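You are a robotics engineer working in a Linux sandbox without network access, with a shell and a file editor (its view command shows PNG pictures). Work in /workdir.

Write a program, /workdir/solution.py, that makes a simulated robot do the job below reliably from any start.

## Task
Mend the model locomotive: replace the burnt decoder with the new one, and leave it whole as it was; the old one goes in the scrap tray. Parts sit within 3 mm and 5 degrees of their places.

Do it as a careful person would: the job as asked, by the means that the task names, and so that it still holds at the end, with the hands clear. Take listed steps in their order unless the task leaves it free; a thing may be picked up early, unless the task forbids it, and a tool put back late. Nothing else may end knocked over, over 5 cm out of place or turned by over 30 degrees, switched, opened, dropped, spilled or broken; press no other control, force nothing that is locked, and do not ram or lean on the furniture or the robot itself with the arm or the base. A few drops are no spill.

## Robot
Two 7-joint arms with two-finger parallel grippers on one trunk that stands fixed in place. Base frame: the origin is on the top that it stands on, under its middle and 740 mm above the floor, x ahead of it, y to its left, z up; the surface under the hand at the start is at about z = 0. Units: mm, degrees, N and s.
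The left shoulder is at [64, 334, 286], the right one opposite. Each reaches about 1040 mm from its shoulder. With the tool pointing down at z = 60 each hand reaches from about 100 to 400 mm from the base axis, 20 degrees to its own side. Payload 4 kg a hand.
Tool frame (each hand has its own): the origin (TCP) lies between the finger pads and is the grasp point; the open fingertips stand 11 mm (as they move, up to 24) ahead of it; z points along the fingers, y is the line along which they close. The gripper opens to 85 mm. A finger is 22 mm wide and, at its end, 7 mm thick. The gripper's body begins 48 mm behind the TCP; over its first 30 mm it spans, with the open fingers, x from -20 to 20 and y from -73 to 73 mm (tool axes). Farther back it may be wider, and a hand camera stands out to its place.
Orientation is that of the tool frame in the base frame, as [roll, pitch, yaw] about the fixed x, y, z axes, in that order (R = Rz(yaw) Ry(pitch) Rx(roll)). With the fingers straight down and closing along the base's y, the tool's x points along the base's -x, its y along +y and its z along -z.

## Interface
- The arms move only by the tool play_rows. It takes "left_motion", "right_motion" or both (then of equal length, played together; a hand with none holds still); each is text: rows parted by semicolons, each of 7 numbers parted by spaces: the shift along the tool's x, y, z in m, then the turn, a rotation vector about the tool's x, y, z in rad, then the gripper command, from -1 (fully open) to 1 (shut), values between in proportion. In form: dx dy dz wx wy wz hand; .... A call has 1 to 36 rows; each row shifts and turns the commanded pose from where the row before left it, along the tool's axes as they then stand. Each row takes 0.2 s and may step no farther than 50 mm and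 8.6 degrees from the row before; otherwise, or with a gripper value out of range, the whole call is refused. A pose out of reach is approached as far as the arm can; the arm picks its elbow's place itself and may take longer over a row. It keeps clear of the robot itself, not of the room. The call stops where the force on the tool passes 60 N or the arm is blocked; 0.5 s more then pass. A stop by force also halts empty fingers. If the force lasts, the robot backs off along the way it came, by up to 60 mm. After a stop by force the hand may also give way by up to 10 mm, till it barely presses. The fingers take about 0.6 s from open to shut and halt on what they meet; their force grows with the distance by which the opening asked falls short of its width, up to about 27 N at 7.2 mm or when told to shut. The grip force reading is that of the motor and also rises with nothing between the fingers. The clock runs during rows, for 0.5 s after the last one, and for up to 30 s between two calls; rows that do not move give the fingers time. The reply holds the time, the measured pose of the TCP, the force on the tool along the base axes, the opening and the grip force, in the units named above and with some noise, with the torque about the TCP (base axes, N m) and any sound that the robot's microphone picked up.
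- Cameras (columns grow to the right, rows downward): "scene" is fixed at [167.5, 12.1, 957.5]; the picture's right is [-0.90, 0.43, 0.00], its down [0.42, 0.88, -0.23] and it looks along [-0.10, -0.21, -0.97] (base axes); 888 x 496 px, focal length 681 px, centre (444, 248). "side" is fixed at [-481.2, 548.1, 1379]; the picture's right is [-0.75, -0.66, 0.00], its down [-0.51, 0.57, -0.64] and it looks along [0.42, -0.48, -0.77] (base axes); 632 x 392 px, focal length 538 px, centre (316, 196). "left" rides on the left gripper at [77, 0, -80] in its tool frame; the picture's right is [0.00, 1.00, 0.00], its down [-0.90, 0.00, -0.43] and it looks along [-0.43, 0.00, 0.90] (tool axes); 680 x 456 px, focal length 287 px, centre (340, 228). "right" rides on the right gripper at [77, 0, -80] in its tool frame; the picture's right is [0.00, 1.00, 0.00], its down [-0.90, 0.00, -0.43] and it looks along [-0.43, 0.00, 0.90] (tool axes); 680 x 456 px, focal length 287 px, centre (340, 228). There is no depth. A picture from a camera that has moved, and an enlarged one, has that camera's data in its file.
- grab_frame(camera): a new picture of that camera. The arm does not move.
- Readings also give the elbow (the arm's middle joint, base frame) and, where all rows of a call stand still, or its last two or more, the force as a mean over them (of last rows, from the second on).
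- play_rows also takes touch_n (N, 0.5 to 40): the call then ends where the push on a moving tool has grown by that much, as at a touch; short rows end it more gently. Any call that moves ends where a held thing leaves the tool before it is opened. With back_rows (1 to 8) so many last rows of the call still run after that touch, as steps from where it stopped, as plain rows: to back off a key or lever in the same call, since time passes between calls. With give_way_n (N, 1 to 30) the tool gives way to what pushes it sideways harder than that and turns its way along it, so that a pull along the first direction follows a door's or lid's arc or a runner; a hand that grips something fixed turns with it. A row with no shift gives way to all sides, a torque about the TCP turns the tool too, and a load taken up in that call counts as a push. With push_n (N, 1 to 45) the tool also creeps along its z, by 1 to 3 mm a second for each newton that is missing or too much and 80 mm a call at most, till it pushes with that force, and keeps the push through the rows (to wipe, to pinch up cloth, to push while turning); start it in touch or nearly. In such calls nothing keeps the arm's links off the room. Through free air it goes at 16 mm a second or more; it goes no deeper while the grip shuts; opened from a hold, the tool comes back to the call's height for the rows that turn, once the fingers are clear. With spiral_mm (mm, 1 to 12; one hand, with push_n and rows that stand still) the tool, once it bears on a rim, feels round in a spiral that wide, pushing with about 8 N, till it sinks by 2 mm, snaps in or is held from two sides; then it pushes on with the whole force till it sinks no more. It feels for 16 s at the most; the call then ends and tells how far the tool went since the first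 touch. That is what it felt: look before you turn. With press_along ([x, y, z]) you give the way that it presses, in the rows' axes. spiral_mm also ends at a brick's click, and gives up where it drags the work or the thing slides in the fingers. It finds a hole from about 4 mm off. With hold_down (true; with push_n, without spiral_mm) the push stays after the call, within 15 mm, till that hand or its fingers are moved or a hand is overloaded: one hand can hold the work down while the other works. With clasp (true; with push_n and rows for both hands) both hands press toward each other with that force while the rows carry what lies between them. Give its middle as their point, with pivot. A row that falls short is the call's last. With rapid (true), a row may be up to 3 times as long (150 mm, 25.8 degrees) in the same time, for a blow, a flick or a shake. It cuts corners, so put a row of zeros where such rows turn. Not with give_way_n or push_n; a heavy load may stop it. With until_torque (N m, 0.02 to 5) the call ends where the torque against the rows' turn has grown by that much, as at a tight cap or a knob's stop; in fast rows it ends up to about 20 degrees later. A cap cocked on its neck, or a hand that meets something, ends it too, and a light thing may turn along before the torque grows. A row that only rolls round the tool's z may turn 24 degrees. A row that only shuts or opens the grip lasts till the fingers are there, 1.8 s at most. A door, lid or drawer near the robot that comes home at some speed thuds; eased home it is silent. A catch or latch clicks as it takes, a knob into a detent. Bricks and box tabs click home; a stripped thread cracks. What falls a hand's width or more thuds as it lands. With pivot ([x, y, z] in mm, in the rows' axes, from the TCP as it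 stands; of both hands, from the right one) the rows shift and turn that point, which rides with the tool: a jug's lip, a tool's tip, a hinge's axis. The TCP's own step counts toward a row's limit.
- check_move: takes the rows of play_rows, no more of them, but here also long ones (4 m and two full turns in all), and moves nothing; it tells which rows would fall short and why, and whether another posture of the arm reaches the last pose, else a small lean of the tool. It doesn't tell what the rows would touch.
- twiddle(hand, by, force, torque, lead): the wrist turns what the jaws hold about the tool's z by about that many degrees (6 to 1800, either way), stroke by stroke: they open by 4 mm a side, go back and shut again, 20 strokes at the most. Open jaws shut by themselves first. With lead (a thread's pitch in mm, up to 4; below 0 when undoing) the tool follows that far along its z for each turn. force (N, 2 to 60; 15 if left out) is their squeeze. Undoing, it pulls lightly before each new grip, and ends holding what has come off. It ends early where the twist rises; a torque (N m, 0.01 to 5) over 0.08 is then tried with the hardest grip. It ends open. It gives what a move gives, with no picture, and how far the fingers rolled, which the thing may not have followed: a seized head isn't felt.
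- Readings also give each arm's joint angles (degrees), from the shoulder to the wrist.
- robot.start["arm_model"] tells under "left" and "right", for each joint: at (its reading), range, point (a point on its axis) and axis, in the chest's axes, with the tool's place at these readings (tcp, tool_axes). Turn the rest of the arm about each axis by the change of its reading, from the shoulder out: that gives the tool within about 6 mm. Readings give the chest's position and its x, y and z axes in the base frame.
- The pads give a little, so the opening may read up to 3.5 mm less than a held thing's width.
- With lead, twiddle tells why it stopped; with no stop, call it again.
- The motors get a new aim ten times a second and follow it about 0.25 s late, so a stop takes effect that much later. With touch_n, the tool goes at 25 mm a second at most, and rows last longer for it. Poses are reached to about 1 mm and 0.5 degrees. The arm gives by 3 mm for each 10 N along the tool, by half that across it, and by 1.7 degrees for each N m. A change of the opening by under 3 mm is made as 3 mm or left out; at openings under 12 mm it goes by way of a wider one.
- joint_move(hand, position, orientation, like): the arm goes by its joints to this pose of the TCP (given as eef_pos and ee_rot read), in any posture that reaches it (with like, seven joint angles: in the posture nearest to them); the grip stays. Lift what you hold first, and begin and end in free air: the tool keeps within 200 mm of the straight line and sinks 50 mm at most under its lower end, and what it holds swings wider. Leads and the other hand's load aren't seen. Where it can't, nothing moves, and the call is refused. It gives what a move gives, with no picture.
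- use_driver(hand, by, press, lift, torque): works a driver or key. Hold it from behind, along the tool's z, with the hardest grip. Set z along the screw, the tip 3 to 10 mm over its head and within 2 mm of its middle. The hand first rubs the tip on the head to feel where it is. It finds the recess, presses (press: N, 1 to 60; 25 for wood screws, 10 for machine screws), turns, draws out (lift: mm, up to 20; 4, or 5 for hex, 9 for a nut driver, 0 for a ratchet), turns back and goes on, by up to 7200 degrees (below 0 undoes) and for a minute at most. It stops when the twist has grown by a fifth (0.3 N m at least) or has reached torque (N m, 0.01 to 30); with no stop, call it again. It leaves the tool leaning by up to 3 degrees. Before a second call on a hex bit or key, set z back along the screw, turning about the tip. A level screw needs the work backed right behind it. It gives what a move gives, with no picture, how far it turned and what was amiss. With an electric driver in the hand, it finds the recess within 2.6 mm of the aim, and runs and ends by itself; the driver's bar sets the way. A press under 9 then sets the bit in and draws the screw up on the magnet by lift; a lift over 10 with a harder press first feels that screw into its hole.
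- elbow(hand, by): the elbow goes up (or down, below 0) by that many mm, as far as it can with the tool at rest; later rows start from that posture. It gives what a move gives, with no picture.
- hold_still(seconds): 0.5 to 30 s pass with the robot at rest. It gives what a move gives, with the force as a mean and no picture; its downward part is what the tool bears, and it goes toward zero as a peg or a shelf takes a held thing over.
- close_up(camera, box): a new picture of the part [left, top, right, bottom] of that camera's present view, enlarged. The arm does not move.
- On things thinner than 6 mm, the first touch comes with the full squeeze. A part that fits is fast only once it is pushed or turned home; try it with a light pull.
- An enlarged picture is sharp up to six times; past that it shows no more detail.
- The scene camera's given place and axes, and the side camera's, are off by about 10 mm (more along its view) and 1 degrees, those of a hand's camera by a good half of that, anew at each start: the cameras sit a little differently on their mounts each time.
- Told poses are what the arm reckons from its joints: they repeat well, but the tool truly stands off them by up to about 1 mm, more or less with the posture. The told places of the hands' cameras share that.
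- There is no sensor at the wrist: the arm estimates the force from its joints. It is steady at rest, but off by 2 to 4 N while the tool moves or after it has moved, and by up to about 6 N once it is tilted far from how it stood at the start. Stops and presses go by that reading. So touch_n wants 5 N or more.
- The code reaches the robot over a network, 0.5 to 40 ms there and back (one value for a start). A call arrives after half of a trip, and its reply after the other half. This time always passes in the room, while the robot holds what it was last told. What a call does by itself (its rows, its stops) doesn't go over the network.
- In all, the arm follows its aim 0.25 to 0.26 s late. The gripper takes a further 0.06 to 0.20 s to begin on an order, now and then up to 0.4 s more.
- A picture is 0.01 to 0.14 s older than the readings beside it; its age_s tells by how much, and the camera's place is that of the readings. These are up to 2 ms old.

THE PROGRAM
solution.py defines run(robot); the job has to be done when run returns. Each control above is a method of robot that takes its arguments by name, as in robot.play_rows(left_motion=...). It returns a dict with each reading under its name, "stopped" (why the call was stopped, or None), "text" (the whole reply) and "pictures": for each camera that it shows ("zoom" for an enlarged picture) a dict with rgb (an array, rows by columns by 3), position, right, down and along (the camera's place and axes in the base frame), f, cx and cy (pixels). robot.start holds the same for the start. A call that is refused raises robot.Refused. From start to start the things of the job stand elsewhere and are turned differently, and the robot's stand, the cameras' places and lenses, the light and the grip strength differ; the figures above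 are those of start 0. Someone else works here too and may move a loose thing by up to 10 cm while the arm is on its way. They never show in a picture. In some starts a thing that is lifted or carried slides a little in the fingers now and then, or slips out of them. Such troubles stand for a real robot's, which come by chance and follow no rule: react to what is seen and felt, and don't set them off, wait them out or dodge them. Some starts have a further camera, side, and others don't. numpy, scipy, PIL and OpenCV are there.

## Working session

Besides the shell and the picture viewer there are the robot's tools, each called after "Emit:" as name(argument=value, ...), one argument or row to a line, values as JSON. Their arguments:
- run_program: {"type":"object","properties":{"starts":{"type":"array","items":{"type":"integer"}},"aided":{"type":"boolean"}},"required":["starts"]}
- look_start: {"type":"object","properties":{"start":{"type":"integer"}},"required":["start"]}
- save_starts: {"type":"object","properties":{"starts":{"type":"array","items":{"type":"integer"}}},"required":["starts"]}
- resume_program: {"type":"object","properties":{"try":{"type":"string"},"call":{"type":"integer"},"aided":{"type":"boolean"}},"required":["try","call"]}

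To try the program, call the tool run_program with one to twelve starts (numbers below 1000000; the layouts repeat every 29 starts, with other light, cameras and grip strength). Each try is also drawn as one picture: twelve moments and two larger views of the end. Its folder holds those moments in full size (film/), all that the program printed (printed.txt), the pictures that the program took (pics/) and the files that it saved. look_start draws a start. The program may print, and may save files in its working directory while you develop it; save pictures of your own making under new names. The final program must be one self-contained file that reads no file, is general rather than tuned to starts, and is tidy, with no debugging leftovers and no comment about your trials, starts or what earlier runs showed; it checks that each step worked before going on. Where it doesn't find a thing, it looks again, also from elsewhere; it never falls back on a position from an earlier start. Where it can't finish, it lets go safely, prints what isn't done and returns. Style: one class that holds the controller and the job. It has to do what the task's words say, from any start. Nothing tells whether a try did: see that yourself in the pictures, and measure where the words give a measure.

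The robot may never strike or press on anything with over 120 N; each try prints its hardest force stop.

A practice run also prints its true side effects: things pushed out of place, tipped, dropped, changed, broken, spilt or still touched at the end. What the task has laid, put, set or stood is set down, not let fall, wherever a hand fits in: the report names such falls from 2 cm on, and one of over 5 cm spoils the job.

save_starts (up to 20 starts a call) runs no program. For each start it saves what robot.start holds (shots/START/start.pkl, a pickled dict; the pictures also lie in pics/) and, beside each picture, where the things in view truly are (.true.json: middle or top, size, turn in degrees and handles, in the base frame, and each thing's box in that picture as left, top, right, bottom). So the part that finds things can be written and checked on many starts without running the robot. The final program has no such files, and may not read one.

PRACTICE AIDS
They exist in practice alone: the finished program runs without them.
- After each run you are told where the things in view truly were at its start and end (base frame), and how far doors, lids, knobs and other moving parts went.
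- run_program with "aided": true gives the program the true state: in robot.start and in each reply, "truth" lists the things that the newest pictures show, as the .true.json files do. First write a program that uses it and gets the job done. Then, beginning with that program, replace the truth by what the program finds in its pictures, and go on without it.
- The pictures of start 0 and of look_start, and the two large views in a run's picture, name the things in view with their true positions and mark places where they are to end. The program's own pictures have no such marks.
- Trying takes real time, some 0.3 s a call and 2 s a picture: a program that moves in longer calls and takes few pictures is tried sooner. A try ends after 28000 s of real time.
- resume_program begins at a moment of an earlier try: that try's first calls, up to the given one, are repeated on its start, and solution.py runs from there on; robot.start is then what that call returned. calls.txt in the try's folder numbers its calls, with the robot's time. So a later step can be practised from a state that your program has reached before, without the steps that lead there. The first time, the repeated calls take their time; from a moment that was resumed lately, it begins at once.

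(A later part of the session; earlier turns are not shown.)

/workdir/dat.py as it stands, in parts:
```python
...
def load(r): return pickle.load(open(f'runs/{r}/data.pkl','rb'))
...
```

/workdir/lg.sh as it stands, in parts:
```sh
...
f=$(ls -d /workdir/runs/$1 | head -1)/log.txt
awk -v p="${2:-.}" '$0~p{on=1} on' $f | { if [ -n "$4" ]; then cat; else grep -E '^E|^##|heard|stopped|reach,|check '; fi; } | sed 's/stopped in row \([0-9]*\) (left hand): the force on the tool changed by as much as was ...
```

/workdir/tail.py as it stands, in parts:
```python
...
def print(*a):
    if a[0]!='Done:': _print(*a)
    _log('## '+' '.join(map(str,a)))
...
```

```bash
cd /workdir; sed -n 1,48p runs/042_start125/log.txt | cut -c1-200 | sed 's/left hand would fall short: //'; grep -l "Setback" runs/0[2-4]*/log.txt | while read f; do awk -v f=$f '/Done: finding/{exit} /Setback/{print f": "$0}' $f; done
```

```text
  1   t2 p1 [460.1 -0.6 382.1] [-180.0 0.0 -180.0] F[-0.2 0.4 0.3] w85.2  
  2   t3 e1 [460.0 -0.5 382.3] [-180.0 0.0 -180.0] F[-0.1 0.5 0.4] w85.2  right hand out of reach, approached as far as the arm can: row 1
  3   t4 e1 [460.0 -0.5 382.2] [-180.0 0.0 -180.0] F[-0.1 0.4 0.4] w85.2  right hand out of reach, approached as far as the arm can: row 1
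## Done: parking the right arm
  4   t5 p1 [460.0 -0.5 382.2] [-180.0 0.0 -180.0] F[-0.1 0.4 0.4] w54.4  
  6   t8 p10 [199.6 -149.5 400.2] [-180.0 0.0 -180.0] F[-0.9 -1.5 -0.3] w54.4  
  9   t11 p14 [169.9 -149.8 379.7] [179.8 0.2 -89.8] F[1.1 -1.0 1.6] w54.4  
 12   t15 p14 [169.8 -99.7 379.2] [179.7 0.0 0.1] F[-1.9 -1.5 -1.2] w54.4  
E0 flat leaflet [308.0 -230.0 0.0 -0.0 26.8 -4.0] v[0, 1, 2] True truth [405.0, -237.0, 133.0] y-94.0 t0
E1 search shell [180.5 -223.2 42.2 2.8 -1.5 -90.8] v[0, 1, 2] like 0.86 cpu 3 truth [180.0, -220.0, 79.0] y-90.0 t0
 14   check row 1, 2 (row 1: the arm would meet the other arm; short by 5.0 mm and 0.0 degrees; another posture of the arm reaches the last pose)
 15   check row 3, 4 (row 3: the arm would meet the other arm; short by 5.0 mm and 0.0 degrees; another posture of the arm reaches the last pose)
 16   t24 p9 [176.9 -262.6 190.7] [-179.8 -0.2 -11.4] F[-1.3 -1.1 -0.8] w54.4  left hand out of reach, approached as far as the arm can: row 7 (row 7: the arm would meet the other arm; short by 6.0 mm
## Setback: the arm fell short of its aim
 17   t26 h1 [176.8 -262.4 190.4] [-180.0 -0.2 -11.3] F[-0.9 -0.6 -0.6] w54.4  
 18   check row 1, 2, 3, 4 (row 1: the arm would meet the other arm; short by 55.0 mm and 39.0 degrees; another posture of the arm reaches the last pose)
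 20   t32 p29 [201.1 -149.0 398.4] [-179.9 -0.5 -179.8] F[-1.3 -1.5 0.6] w54.4  
 23   t35 p14 [170.4 -149.5 378.1] [179.5 -0.2 -90.0] F[-1.1 0.5 0.0] w54.4  
 26   t39 p14 [170.4 -99.4 378.4] [179.8 0.3 0.1] F[-0.3 -1.1 1.4] w54.4  
E2 flat leaflet [308.0 -230.0 0.0 -0.0 26.8 -4.0] v[3, 4, 5] True truth [405.0, -237.0, 133.0] y-94.0 t0
E3 search shell [180.3 -223.3 42.9 2.4 -1.9 -90.6] v[3, 4, 5] like 0.86 cpu 4 truth [180.0, -220.0, 79.0] y-90.0 t0
 29   t50 p9 [178.5 -264.1 184.3] [179.7 0.3 -12.7] F[0.4 0.7 2.8] w54.4  
 32   t55 p23 [182.1 -173.9 185.0] [-179.6 -0.3 -172.4] F[-0.2 0.8 1.0] w54.4  
 35   t58 p13 [179.7 -219.4 149.4] [179.8 -0.1 -92.6] F[-0.7 -0.8 2.0] w54.4  
E4 cal shell [179.2 -219.9 51.0 -0.1 0.1 -89.7] v[3, 4, 5, 6, 7, 8] share 0.85 mount [-0.11 5.11 -0.36 0.36 -0.14 -0.24] truth [180.0, -220.0, 79.0] y-90.0 t0
E5 cal shell [179.2 -219.9 51.0 -0.2 0.1 -89.7] v[3, 4, 5, 6, 7, 8] share 0.85 mount [-0.28 5.12 -0.34 0.37 -0.09 -0.27] truth [180.0, -220.0, 79.0] y-90.0 t0
E6 flat leaflet [310.0 -226.0 0.0 -0.0 26.8 -4.0] v[3, 4, 5] True truth [405.0, -237.0, 133.0] y-94.0 t0
E7 flat pad [158.0 -56.0 0.0 0.0 0.0 88.0] v[3, 4, 5] True truth [160.0, -55.0, 6.0] y-90.0 t0
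E8 flat tray [64.0 -125.5 0.0 0.0 0.0 175.8] v[3, 4, 5] True truth [64.0, -124.0, 11.0] y175.0 t0
E9 search new decoder [253.4 -51.1 11.2 -1.8 3.5 -145.5] v[3, 4, 5] like 0.70 cpu 5 truth [255.0, -52.0, 10.0] y-145.0 t0
## Done: finding the things
 37   check row 1 (row 1: the arm would meet the other arm; short by 17.0 mm and 0.0 degrees; no clear posture reaches the last pose from here; it does wi
 38   check row 3, 4 (row 3: the arm would meet the other arm; short by 6.0 mm and 0.0 degrees; no clear posture reaches the last pose from here; it does 
 41   t74 p8 [178.9 -227.7 197.4] [179.5 0.0 -47.7] F[-0.8 0.8 1.1] w54.4  
 43   check row 1, 2, 3 (row 1: the arm would meet the other arm; short by 0.0 mm and 28.0 degrees; another posture of the arm reaches the last pose)
 45   check row 1, 2, 3 (row 1: the arm would meet the other arm; short by 0.0 mm and 28.0 degrees; another posture of the arm reaches the last pose)
 47   t79 p25 [178.8 -228.0 196.7] [-179.8 -0.1 177.6] F[-0.2 -2.8 1.2] w54.4  
E10 search shell [179.0 -219.9 51.0 -0.3 0.1 -89.7] v[9, 10] like 0.91 cpu 2 truth [180.0, -220.0, 79.0] y-90.0 t0
 49   check row 1, 2, 3, 4, 5, 6, 7 (row 1: the arm would meet the other arm; short by 26.0 mm and 38.0 degrees; another posture of the arm reaches the la
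## pick shell w38 tool [179 -223 77 180 0 -90]
 51   t83 p1 [178.9 -227.9 196.8] [-179.7 -0.1 177.6] F[-0.1 -2.8 1.3] w50.4  
 52   check row 1, 2, 3 (row 1: the arm would meet the other arm; short by 25.0 mm and 38.0 degrees; another posture of the arm reaches the last pose)
 54   t88 p21 [178.5 -222.2 136.9] [179.4 0.0 -89.8] F[-0.1 -0.2 1.6] w50.4  
E11 track shell [179.2 -220.0 51.2 -0.2 0.1 -89.6] v[11] share 0.93 truth [180.0, -220.0, 79.0] y-90.0 t0
 56   t89 p2 [178.5 -222.3 137.1] [179.4 0.0 -89.9] F[-0.2 -0.2 1.6] w50.4  
 57   t90 p2 [179.1 -223.2 138.0] [179.4 0.0 -89.8] F[0.0 -0.4 1.4] w50.4  
 58   t94 p17 [179.5 -223.2 77.9] [179.4 0.0 -89.9] F[-0.3 0.6 0.3] w50.4 T7 
E12 track shell [179.5 -220.4 51.0 -0.1 0.1 -89.7] v[12] share 0.87 truth [180.0, -220.0, 79.0] y-90.0 t0
runs/042_start125/log.txt: ## Setback: the arm fell short of its aim
```

```bash
cd /workdir; for f in runs/0{30,31,37,42}*/log.txt; do echo "$(echo $f | cut -d/ -f2) meet:$(grep -c 'meet the other arm' $f) elb:$(grep -c 'e1 .*out of reach' $f)"; done | column -c 160; python - <<'E'
import pickle,numpy as np
for s in range(29):
    d=pickle.load(open('shots/%d/start.pkl'%s,'rb'))
    print(s,np.round(d['right_eef_pos']),np.round(d['right_joint angles'] if 'right_joint angles' in d else d['right_joint_angles']),np.round(d['right_elbow']))
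E
```

```text
0 [ 283. -362.  318.] [ -97.  -28.  -52.  113.  -22.   86. -130.] [  76. -127.  654.]
1 [ 436. -451.  292.] [  28.   19.   62.   96.  -18.   76. -142.] [ 191. -270.  681.]
2 [ 301. -452.  363.] [ -53.   -6.  -22.  101.   -2.   84. -149.] [  28. -298.  704.]
3 [ 256. -382.  341.] [ -82.  -23.  -40.  112.  -15.   87. -135.] [  31. -165.  672.]
4 [ 350. -462.  319.] [ -15.    2.   10.  103.   -0.   76. -155.] [  71. -339.  706.]
5 [ 274. -370.  288.] [ -96.  -27.  -53.  118.  -21.   79. -130.] [  71. -137.  660.]
6 [ 293. -458.  378.] [ -54.   -7.  -22.   99.   -2.   87. -147.] [  25. -292.  704.]
7 [ 336. -427.  370.] [ -27.   -3.   -7.   98.   -0.   85. -160.] [  39. -325.  706.]
8 [ 290. -358.  302.] [ -95.  -26.  -56.  115.  -22.   81. -134.] [  70. -139.  661.]
9 [ 341. -423.  377.] [ -24.   -2.   -6.   96.   -0.   87. -161.] [  43. -328.  706.]
10 [ 415. -471.  381.] [  28.   14.   65.   84.  -12.   90. -144.] [ 158. -289.  693.]
11 [ 255. -383.  313.] [ -83.  -22.  -42.  116.  -15.   81. -135.] [  32. -167.  673.]
12 [ 418. -467.  367.] [  24.   13.   57.   86.  -11.   87. -146.] [ 153. -299.  695.]
13 [ 283. -362.  354.] [ -97.  -29.  -49.  107.  -22.   92. -129.] [  79. -124.  652.]
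14 [ 427. -459.  379.] [  30.   16.   67.   83.  -15.   90. -144.] [ 170. -278.  689.]
15 [ 401. -438.  298.] [  45.   23.   87.  101.  -23.   78. -134.] [ 185. -219.  672.]
16 [ 289. -358.  294.] [ -95.  -26.  -56.  116.  -22.   80. -134.] [  68. -142.  662.]
17 [ 368. -450.  349.] [  -0.    2.   23.   96.   -1.   81. -157.] [  79. -336.  706.]
18 [ 297. -455.  284.] [ -32.   -3.   -4.  114.   -0.   69. -152.] [  36. -321.  706.]
19 [ 412. -473.  378.] [  26.   13.   62.   85.  -11.   89. -144.] [ 152. -295.  695.]
20 [ 267. -374.  291.] [ -83.  -21.  -48.  119.  -16.   76. -139.] [  34. -177.  677.]
21 [ 430. -458.  290.] [  26.   18.   61.   97.  -17.   75. -142.] [ 186. -277.  684.]
22 [ 300. -348.  328.] [ -96.  -28.  -56.  109.  -22.   87. -135.] [  74. -131.  657.]
23 [ 411. -455.  376.] [  38.   16.   77.   87.  -15.   90. -141.] [ 161. -263.  689.]
24 [ 262. -377.  366.] [ -82.  -23.  -41.  107.  -15.   91. -136.] [  31. -165.  672.]
25 [ 435. -452.  297.] [  27.   18.   61.   95.  -16.   76. -144.] [ 186. -276.  684.]
26 [ 262. -378.  349.] [ -82.  -23.  -42.  110.  -15.   88. -136.] [  31. -165.  672.]
27 [ 411. -473.  314.] [  25.   15.   61.   95.  -13.   78. -142.] [ 164. -291.  692.]
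28 [ 351. -415.  343.] [ -14.   -1.    3.  101.    0.   80. -164.] [  51. -334.  707.]bash: column: command not found
```

```bash
cd /workdir && wc -l sol.py && sed -n 1,420p sol.py
```

```text
1295 sol.py
"""Mends the model locomotive: shell off, burnt decoder into the scrap tray, new decoder in, shell on again.

The left arm does the work and finds everything with its hand camera, by fitting box models of the things to the
pictures. Poses are 4 x 4 matrices in the base frame; units are mm, degrees and N.
"""
import re
from functools import cache
from itertools import product
from types import SimpleNamespace as Bag

import cv2
import numpy as np
from numpy.linalg import inv, norm
from scipy.spatial.transform import Rotation

UP = np.array([0., 0., 1.])


# Geometry

def unit(v):
    return v / (norm(v, axis=-1, keepdims=True) + 1e-12)


def wrap(angle):
    return (angle + 180) % 360 - 180


def turn(axes, degrees):
    return Rotation.from_euler(axes, degrees, degrees=True).as_matrix()


def pose(position=(0, 0, 0), rotation=np.eye(3)):
    T = np.eye(4)
    T[:3, :3], T[:3, 3] = rotation, position
    return T


def facing(heading, lean=0):
    """The tool pointing down, its camera side toward heading, and leaning to that side."""
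    return turn('ZYX', [heading, lean, 180])


def apply(T, points):
    return np.asarray(points, float) @ T[:3, :3].T + T[:3, 3]


def raised(T, height):
    return pose(height * UP) @ T


def level(T, height):
    return pose([*T[:2, 3], height], turn('z', np.degrees(np.arctan2(T[1, 0], T[0, 0]))))


def nudged(T, step, axes=np.eye(3)):
    """T shifted (mm) and turned (degrees) about its own origin, along the given axes."""
    rotation = Rotation.from_rotvec(axes @ step[3:], degrees=True).as_matrix()
    return pose(T[:3, 3] + axes @ step[:3], rotation @ T[:3, :3])


def apart(a, b):
    """Distance and angle between two poses."""
    return norm(a[:3, 3] - b[:3, 3]), np.degrees(Rotation.from_matrix(a[:3, :3].T @ b[:3, :3]).magnitude())


def slant(direction):
    """Angle between a unit vector and straight up."""
    return np.degrees(np.arccos(np.clip(direction[2], -1, 1)))


def boxes(*ranges):
    return np.array([np.transpose(r) for r in ranges], float)


def column(x, y, radius, top):
    """Ranges of three boxes that stand in for an upright cylinder."""
    halves = radius * np.array([(1, .4), (.72, .72), (.4, 1)])
    return [[(x - a, x + a), (y - b, y + b), (0, top)] for a, b in halves]


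def corners(some_boxes):
    return np.array([point for box in some_boxes for point in product(*box.T)])


def box_distance(some_boxes, points):
    """Distance from each point to the nearest box; below 0 inside."""
    out = abs(points[:, None] - some_boxes.mean(1)) - (some_boxes[:, 1] - some_boxes[:, 0]) / 2
    return (norm(out.clip(0), axis=2) + out.max(2).clip(max=0)).min(1)


def ray_hits(some_boxes, T, eye, rays):
    """How far each ray goes to each of the boxes, whose frame has the pose T; infinite where it misses."""
    ends = (some_boxes - (eye - T[:3, 3]) @ T[:3, :3]) / ((rays @ T[:3, :3])[:, None, None] + 1e-12)
    near, far = ends.min(2).max(2), ends.max(2).min(2)
    return np.where((near <= far) & (near > 0), near, np.inf)


def project(view, T, points):
    """Pixels and depths of points whose frame has the pose T in the camera's."""
    local = apply(T, points)
    depth = np.maximum(local[..., 2], 1)
    return view.centre + view.f * local[..., :2] / depth[..., None], depth


def sample(image, pixels):
    return cv2.remap(image, pixels.astype(np.float32), None, cv2.INTER_LINEAR, borderMode=cv2.BORDER_REPLICATE)


# The things and the hand

def model(parts, mark, stands=((0, 0),), rests=(), creased=()):
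    """A thing made of boxes (colour, x range, y range, z range, edge radius; a flat disc has None for it).

    mark is the part by whose colour it is spotted, and creased are the colours on which the edges between two faces
    show. stands are the ways in which it may be put down (roll, pitch), rests further ways in which it may be found
    lying. The model lists points along all edges, each with the normals of the two faces that meet there.
    """
    solid = boxes(*[part[1:4] for part in parts])
    spacing = max(1, np.ptp(solid[0], axis=0).max() / 30)
    rows = []
    for index, (box, (*_, radius)) in enumerate(zip(solid, parts)):
        middle, size = box.mean(0), box[1] - box[0]
        if radius is None:
            spokes = [turn('z', angle)[:, 0] for angle in range(0, 360, 10)]
            rows += [[*middle + size * (spoke + UP) / 2, *UP, *spoke, 0, index] for spoke in spokes]
            continue
        for axis, a, b in product(range(3), (-1, 1), (-1, 1)):
            along, first, second = np.roll(np.eye(3), -axis, 0) * [[1], [a], [b]]
            length = max(0, size[axis] - 2 * radius - 1)
            count = int(length / spacing) + 1
            for place in length * ((np.arange(count) + .5) / count - .5):
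                rows.append([*middle + size * (first + second) / 2 + place * along, *first, *second, radius, index])
    rows = np.array(rows)
    return Bag(colours=[part[0] for part in parts], mark=mark, creased=creased,
               boxes=solid, corners=corners(solid), size=np.ptp(corners(solid)),
               discs=[index for index, part in enumerate(parts) if part[4] is None],
               stands=[turn('xy', way) for way in stands], rests=[turn('xy', way) for way in (*stands, *rests)],
               points=rows[:, :3], first=rows[:, 3:6], second=rows[:, 6:9], radius=rows[:, 9:10],
               part=rows[:, 10].astype(int))


# Shell and chassis share one frame: the middle of the deck, x toward the nose. A decoder's x points to its orange end.
DECK = 51
SOCKET = pose([20.1, 0, 13.35])
HOMES = {'shell': pose([-.5, 0, 0]), 'new decoder': SOCKET, 'burnt decoder': SOCKET}
DECODER_PARTS = [('blue', (-14.9, 8), (-8.9, 8.9), (-2.8, 9.9), 0), ('orange', (8, 14.95), (-9, 9), (-2.9, 10.5), 1),
                 ('gold', (-11, 1), (-1.5, 1.5), (-10, -2.8), .5), ('gold', (6.2, 11.6), (-1.5, 1.5), (-10, -2.8), .5)]
DECODER_WAYS = dict(mark=1, stands=[(0, 0), (42, 0), (-42, 0), (90, 0), (-90, 0)], rests=[(180, 0), (0, 90), (0, -90)],
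                    creased=('blue', 'orange'))
MODELS = {
    'shell': model([('orange', (-19.5, 65.15), (-19, 19), (0, 37.5), 1.5),
                    ('orange', (-65.3, -19.5), (-27, 27), (0, 54.6), 1),
                    ('grey', (-65.65, -19.2), (-27.9, 27.9), (54.6, 57), .5),
                    ('grey', (35.2, 41.3), (-3.05, 3.05), (37.5, 50.7), 2),
                    ('grey', (65.15, 65.45), (-12.2, 12.2), (7, 32.8), 0)],
                   mark=0, stands=[(0, 0), (90, 0), (-90, 0), (0, -90)], rests=[(180, 6)]),
    'chassis': model([('green', (-8, 52), (-14, 14), (1.7, 1.9), 0),
                      ('orange', (41, 49), (-4, 4), (1.9, 2.4), None)], mark=0),
    'tray': model([('grey', (-41.3, 41.3), (-36.3, 36.3), (0, 21), 1)], mark=0),
    'new decoder': model(DECODER_PARTS, **DECODER_WAYS),
    'burnt decoder': model(DECODER_PARTS + [('sooty', (-11.8, 5), (-8.4, 8.4), (9.9, 10), None)], **DECODER_WAYS),
}
SOLIDS = {name: thing.boxes for name, thing in MODELS.items()} | {
    'chassis': boxes([(-116, 116), (-38, 38), (-51, -40)], [(-108, 108), (-28, 28), (-40, -36)],
                     [(-116, 116), (-19, 19), (-40, -32)], [(-97, 97), (-18, 18), (-32, -7)],
                     [(-76, 76), (-28, 28), (-32, 0)], [(-8, 52), (-14, 14), (0, 2)], [(5, 34), (-4.5, 4.5), (0, 10)],
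                     [(-50, -20), (-11, 11), (0, 22)], [(-20, -9), (-8, 8), (0, 20)],
                     [(57, 63), (-16, 16), (0, 8)], [(-63, -57), (-24, 24), (0, 8)]),
    'tray': boxes([(-42, 42), (-37, 37), (0, 4)], [(-43, -38), (-38, 38), (0, 22)], [(38, 43), (-38, 38), (0, 22)],
                  [(-43, 43), (-38, -33), (0, 22)], [(-43, 43), (33, 38), (0, 22)]),
    'pad': boxes([(-30, 30), (-22, 22), (0, 12)]),
    'leaflet': boxes([(0, 100), (-212, 212), (0, 297)]),
    'robot': boxes(*column(0, 0, 47, 105), *column(-35, 0, 30, 900),
                   *column(60, -330, 46, 600), *column(60, 330, 46, 340)),
}
LEAFLET_SLOPE = pose(rotation=turn('y', 26.8))

# Where the fingers may take a thing: (spot, how far the tips reach past it, heading, width, cost).
DECODER_HOLDS = [((0, 0, 3.5), 5, 0, 18, 0), ((0, 0, 3.5), 5, 90, 30, 2)]
HOLDS = {'new decoder': DECODER_HOLDS, 'burnt decoder': DECODER_HOLDS,
         'shell': [((3, 0, 19), 15, 0, 38, 0), ((50, 0, 22), 10, 0, 38, 12),
                   ((-42, 0, 42), 10, 0, 55, 10), ((-42.4, 0, 51.5), 7, 90, 46, 12)]}

# What flat things look like from above: patches of (colour, height, x range, y range, weight), and yaws to try.
TEMPLATES = {
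    'tray': ([('grey', 14, (-42, 42), (-37, 37), 2.9), ('grey', 14, (-52, 52), (-47, 47), -2.9)], range(0, 180, 3)),
    'pad': ([('pink', 10, (-30, 30), (-22, 22), 2.1), ('pink', 10, (-40, 40), (-32, 32), -2.1)], range(0, 180, 2)),
    'leaflet': ([('paper', 2, (1, 7), (-210, 210), .6), ('table', 0, (-7, -1), (-210, 210), .6),
                 ('paper', 2, (1, 7), (214, 240), -.1), ('paper', 2, (1, 7), (-240, -214), -.1)], range(-45, 46)),
}

# Colours by their red-blue (a) and green (b) shares, once the picture is balanced on the table.
TABLE_COLOUR = np.array([.29, .337, .374])
COLOURS = {
    'orange': lambda a, b: (a > .19) & (b < .1 * a) & (b > -.55 * a),
    'gold': lambda a, b: (a > .15) & (b > .33 * a) & (b < 2 * a),
    'blue': lambda a, b: (a < -.06) & (b < .02) & (a + 2 * b < -.15) & (b > a),
    'green': lambda a, b: (b > .06) & (b > 2 * abs(a + .02)),
    'pink': lambda a, b: (a > .04) & (b < -.08) & (b < -1.1 * a),
    'grey': lambda a, b: (abs(a + .03) < .032) & (abs(b) < .04),
    'sooty': lambda a, b: (abs(a - .06) < .12) & (abs(b) < .06),
    'paper': lambda a, b: (abs(a - .035) < .04) & (abs(b) < .06),
    'table': lambda a, b: (abs(a + .095) < .033) & (abs(b - .015) < .035),
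}
DULL = ('grey', 'sooty')

# The table in front of the robot in cells, and the places from which the left hand overlooks it.
CELL = 2
GRID = np.stack(np.meshgrid(np.arange(-40, 540, CELL), np.arange(-540, 180, CELL)), -1).astype(float)
OVERLOOKS = [pose(place, facing(heading, lean)) for place, heading, lean in [
    ((200, -150, 400), 180, 0), ((170, -150, 380), 270, 0), ((170, -100, 380), 360, 0), ((130, -130, 330), 200, -10),
    ((200, -270, 300), 250, 0), ((220, 0, 330), 330, -10), ((200, -240, 300), 360, 0)]]
HUB = (180, -140)
RELEASE = 7
RIGHT_REST = pose((330, -450, 460), facing(180))


def finger_length(width):
    """How far the fingertips stand ahead of the TCP at this opening."""
    return .92 * np.sqrt(57.15 ** 2 - (width / 2 - 4.9) ** 2) - 28.6


def finger_boxes(width):
    """What the fingers may hide from the hand camera."""
    half, tip = width / 2, finger_length(width)
    one = boxes([(-11.5, 11.5), (half - .3, half + 7.5), (tip - 38, tip + .5)],
                [(-14, 14), (half + 6, half + 16), (tip - 55, tip - 11)], [(-20, 20), (half, 73), (-80, tip - 37)])
    return np.concatenate([one, np.sort(one * [1, -1, 1], axis=1)])


@cache
def hand_spheres(width):
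    """The hand, its camera and the wrist as spheres (x, y, z, radius) in the tool frame."""
    half, tip = width / 2, finger_length(width)
    links = [(half + y, tip - z, r) for y, z, r in ((7, 17, 7), (10, 30, 8), (10, 46, 13), (26, 52, 10))]
    links += [(55 + width / 14, -63 - width / 4, 14), (45 + width / 5, -50, 14), (20, -62, 14)]
    finger = [(x, half + y, tip - z, 0) for x, y, z in product(np.linspace(-11, 11, 7), (0, 7.5), (0, 5, 12, 20, 30))]
    finger += [(x, *link) for x in (-7, 7) for link in links]
    body = [(0, 0, z, 50) for z in range(-98, -340, -30)] + [(77, 0, -85, 30), (50, 0, -100, 30), (45, 0, -185, 50)]
    return np.concatenate([finger, np.multiply(finger, [1, -1, 1, 1]), body])


def own_gap(T):
    """How far a hand at that pose is from the robot's trunk and the columns of its arms."""
    spheres = hand_spheres(40)
    return np.min(box_distance(SOLIDS['robot'], apply(T, spheres[:, :3])) - spheres[:, 3])


@cache
def fitting_grasps(name):
    """All ways in which the hand fits round the thing. A grasp's grip is the pose of the thing in the tool frame."""
    grasps = []
    for (spot, depth, heading, width, cost), flip, lean in product(HOLDS[name], (0, 180), range(-180, 180, 10)):
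        rotation, spheres = facing(heading + flip, lean), hand_spheres(width + 4)
        tool = pose(spot - rotation[:, 2] * (finger_length(width) - depth), rotation)
        if np.min(box_distance(SOLIDS[name], apply(tool, spheres[:, :3])) - spheres[:, 3]) > .8:
            grasps.append(Bag(grip=inv(tool), spot=spot, width=width, cost=cost, central=cost < 5))
    return grasps


def tilt_in_hand(grasp):
    return slant(-grasp.grip[:3, 2])


def resting(thing, rotation, spot, floor):
    """The pose of a thing that lies so turned on a floor of that height."""
    return pose([*spot[:2], floor - (thing.corners @ rotation[2]).min()], rotation)


class Mender:
    """The controller and the job. A step that goes wrong raises RuntimeError and is begun again from a fresh look."""

    def __init__(self, robot):
        self.robot = robot
        self.reading = robot.start
        self.aim = {hand: self.tool(hand) for hand in ('left', 'right')}
        self.opening = {'left': 85, 'right': 85}
        self.shoulder = np.array(robot.start['arm_model']['left']['point'][0][:2])
        self.camera_in_tool = inv(self.tool()) @ self.told_camera(robot.start['pictures']['left'])
        self.mount_error = np.zeros(6)
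        self.balance = None
        self.overviews = []
        self.places = {'robot': np.eye(4)}
        self.clutter = {}
        self.bare = np.zeros(GRID.shape[:2], np.uint8)
        self.held = None
        self.last_taken = None
        self.latched = {'shell': True, 'burnt decoder': True, 'new decoder': False}
        self.mishaps = []

    # Moving

    def ask(self, control, **arguments):
        """Calls the robot, and notes from the sounds in its reply whether a part has snapped in or popped out."""
        reply = getattr(self.robot, control)(**arguments)
        for sound in re.findall('snap|pop', ' '.join(re.findall('heard.*', reply['text']))):
            self.latched[self.last_taken] = sound == 'snap'
        return reply

    def tool(self, hand='left'):
        return pose(self.reading[hand + '_eef_pos'], turn('xyz', self.reading[hand + '_ee_rot']))

    def width(self):
        return self.reading['left_gripper_width']

    def twist(self, T):
        """The heading, counted from the middle of the left wrist's range, and the heading of that middle."""
        middle = np.degrees(np.arctan2(*(T[:2, 3] - self.shoulder)[::-1])) - 5
        return wrap(np.degrees(np.arctan2(T[1, 1], T[0, 1])) + 90 - middle), middle

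    def glide(self, start, goal, step, angle):
        """Poses on the straight way to the goal, turning the way round that the wrist allows."""
        first, last = sum(self.twist(start)), sum(self.twist(goal))
        begin = turn('z', -first) @ start[:3, :3]
        tilt = Rotation.from_matrix(begin.T @ turn('z', -last) @ goal[:3, :3]).as_rotvec(degrees=True)
        count = int(max(apart(start, goal)[0] / step, (abs(last - first) + norm(tilt)) / angle)) + 1
        return [pose(start[:3, 3] + share * (goal - start)[:3, 3], turn('z', first + share * (last - first)) @ begin
                     @ Rotation.from_rotvec(share * tilt, degrees=True).as_matrix())
                for share in np.arange(1, count + 1) / count]

    def poses(self, way, step, angle, still):
        """A pose for each row along the way, with so many rows at rest at its end."""
        legs = [(a, b) for a, b in zip(way, way[1:]) if max(apart(a, b)) > .01]
        return [T for a, b in legs for T in self.glide(a, b, step, angle)] + [way[-1]] * still

    def rows(self, poses, hand='left', openings=None):
        steps = [inv(a) @ b for a, b in zip([self.aim[hand]] + poses, poses)]
        rows = [(*step[:3, 3] / 1000, *Rotation.from_matrix(step[:3, :3]).as_rotvec(), 1 - opening / 42.5)
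                for step, opening in zip(steps, openings or [self.opening[hand]] * len(steps))]
        return '; '.join(' '.join('%.7f' % value for value in row) for row in rows)

    def play(self, poses, hand='left', openings=None, **options):
        """Takes the hand through the poses. Tells whether a touch that was asked for ended that early."""
        for first in range(0, len(poses), 36):
            batch = poses[first:first + 36]
            self.reading = self.ask('play_rows', **{hand + '_motion': self.rows(batch, hand, openings)}, **options)
            self.aim[hand] = batch[-1]
            text, stopped = self.reading['text'], self.reading['stopped']
            distance, angle = apart(self.tool(hand), batch[-1])
            held_up = 'out of reach' in text or (not options and (distance > 6 or angle > 2.5))
            if stopped or held_up or 'spiral_mm' in options:
                self.aim[hand] = self.tool(hand)
                if 'as much as was asked' in text or 'spiral_mm' in options:
                    return True
                if 'left the tool' not in text:
                    self.mishaps.append(poses[-1])
                raise RuntimeError(stopped or 'the arm fell short of its aim')
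        return False

    def move(self, *stops, step=40, angle=8, still=0, hand='left', **options):
        return self.play(self.poses([self.aim[hand], *stops], step, angle, still), hand, **options)

    def settle(self, goal):
        """Brings the tool to a goal close by, in free air, correcting for the friction in the joints."""
        self.move(goal, step=5, angle=2, still=1)
        for _ in range(3):
            miss = (goal - self.tool())[:3, 3]
            if norm(miss * [1, 1, .5]) < .7:
                break
            self.move(pose(.6 * miss) @ self.aim['left'], still=1)

    def back_off(self, goal, step):
        """Draws the tool out of a contact, and takes up the aim anew, which pressing may have shifted."""
        self.move(goal, step=step, angle=2, still=2, touch_n=40)
        self.aim['left'] = self.tool()

    def set_jaws(self, opening):
        if opening != self.opening['left']:
            self.opening['left'] = opening
            self.play([self.aim['left']])

    # Keeping clear

    def distance(self, points, skip=()):
        """How far each point is from the table, the known things and the clutter."""
        gaps = [box_distance(SOLIDS[name], apply(inv(place), points))
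                for name, place in self.places.items() if name not in skip]
        cells = (points[None, :, :2] - GRID[0, 0]) / CELL
        gaps += [np.maximum(sample(gap, cells)[0], points[:, 2] - height) for height, gap in self.clutter.items()]
        return np.min([points[:, 2]] + gaps, axis=0)

    def clearance(self, T, width, skip=()):
        spheres = hand_spheres(width)
        return np.min(self.distance(apply(T, spheres[:, :3]), skip) - spheres[:, 3])

    def in_sight(self, name, place, point, tool):
        """Whether nothing else stands between the camera of a hand at that pose and a point of the thing."""
        ray = np.linspace(point, (tool @ self.camera_in_tool)[:3, 3], 30)[2:]
        return self.distance(ray[box_distance(SOLIDS[name], apply(inv(place), ray)) > 0], {name}).min() > 3

    def is_clear(self, T, load, margin, sag=0):
        """Whether the hand and its load keep that far from all but the robot, even if the load sags by that share."""
        if not load:
            return self.clearance(T, self.width(), {'robot'}) > margin
        points = apply(T @ load.grip, MODELS[load.name].points[::7])
        points -= sag * min(np.ptp(points[:, 2]), 60) * UP
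        hand = self.clearance(T, load.width, {load.name, 'robot'})
        return min(hand, self.distance(points, {load.name}).min()) > margin

    def route(self, start, goal, load, detours=(False, True)):
        """Up, across and down to the goal, no higher than it takes to keep clear even if the load sags.

        Where the hand would swing against the robot itself, it goes by way of the hub and makes its turn there.
        """
        for height, detour in product(range(90, 420, 15), detours):
            first, last = (raised(T, max(0, height - T[2, 3])) for T in (start, goal))
            least = min(0, own_gap(first), own_gap(last)) - 1
            way = [first] + [pose([*HUB, T[2, 3]], T[:3, :3]) for T in (first, last) if detour] + [last]
            poses = [last, first] + self.poses(way, 15, 10, 0)
            if all(self.is_clear(T, load, 12, .5) and own_gap(T) > least for T in poses):
                return way + [goal]
        raise RuntimeError('there is no clear way')

    def way(self, *stops, grasp=None):
        """The corners of a way to these poses in turn that the arm can follow, or None.

        An empty hand takes the grasp, if one is given, at the first stop; a load is put down at the next stop.
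        """
        if any(abs(self.twist(stop)[0]) > 168 for stop in stops):
```

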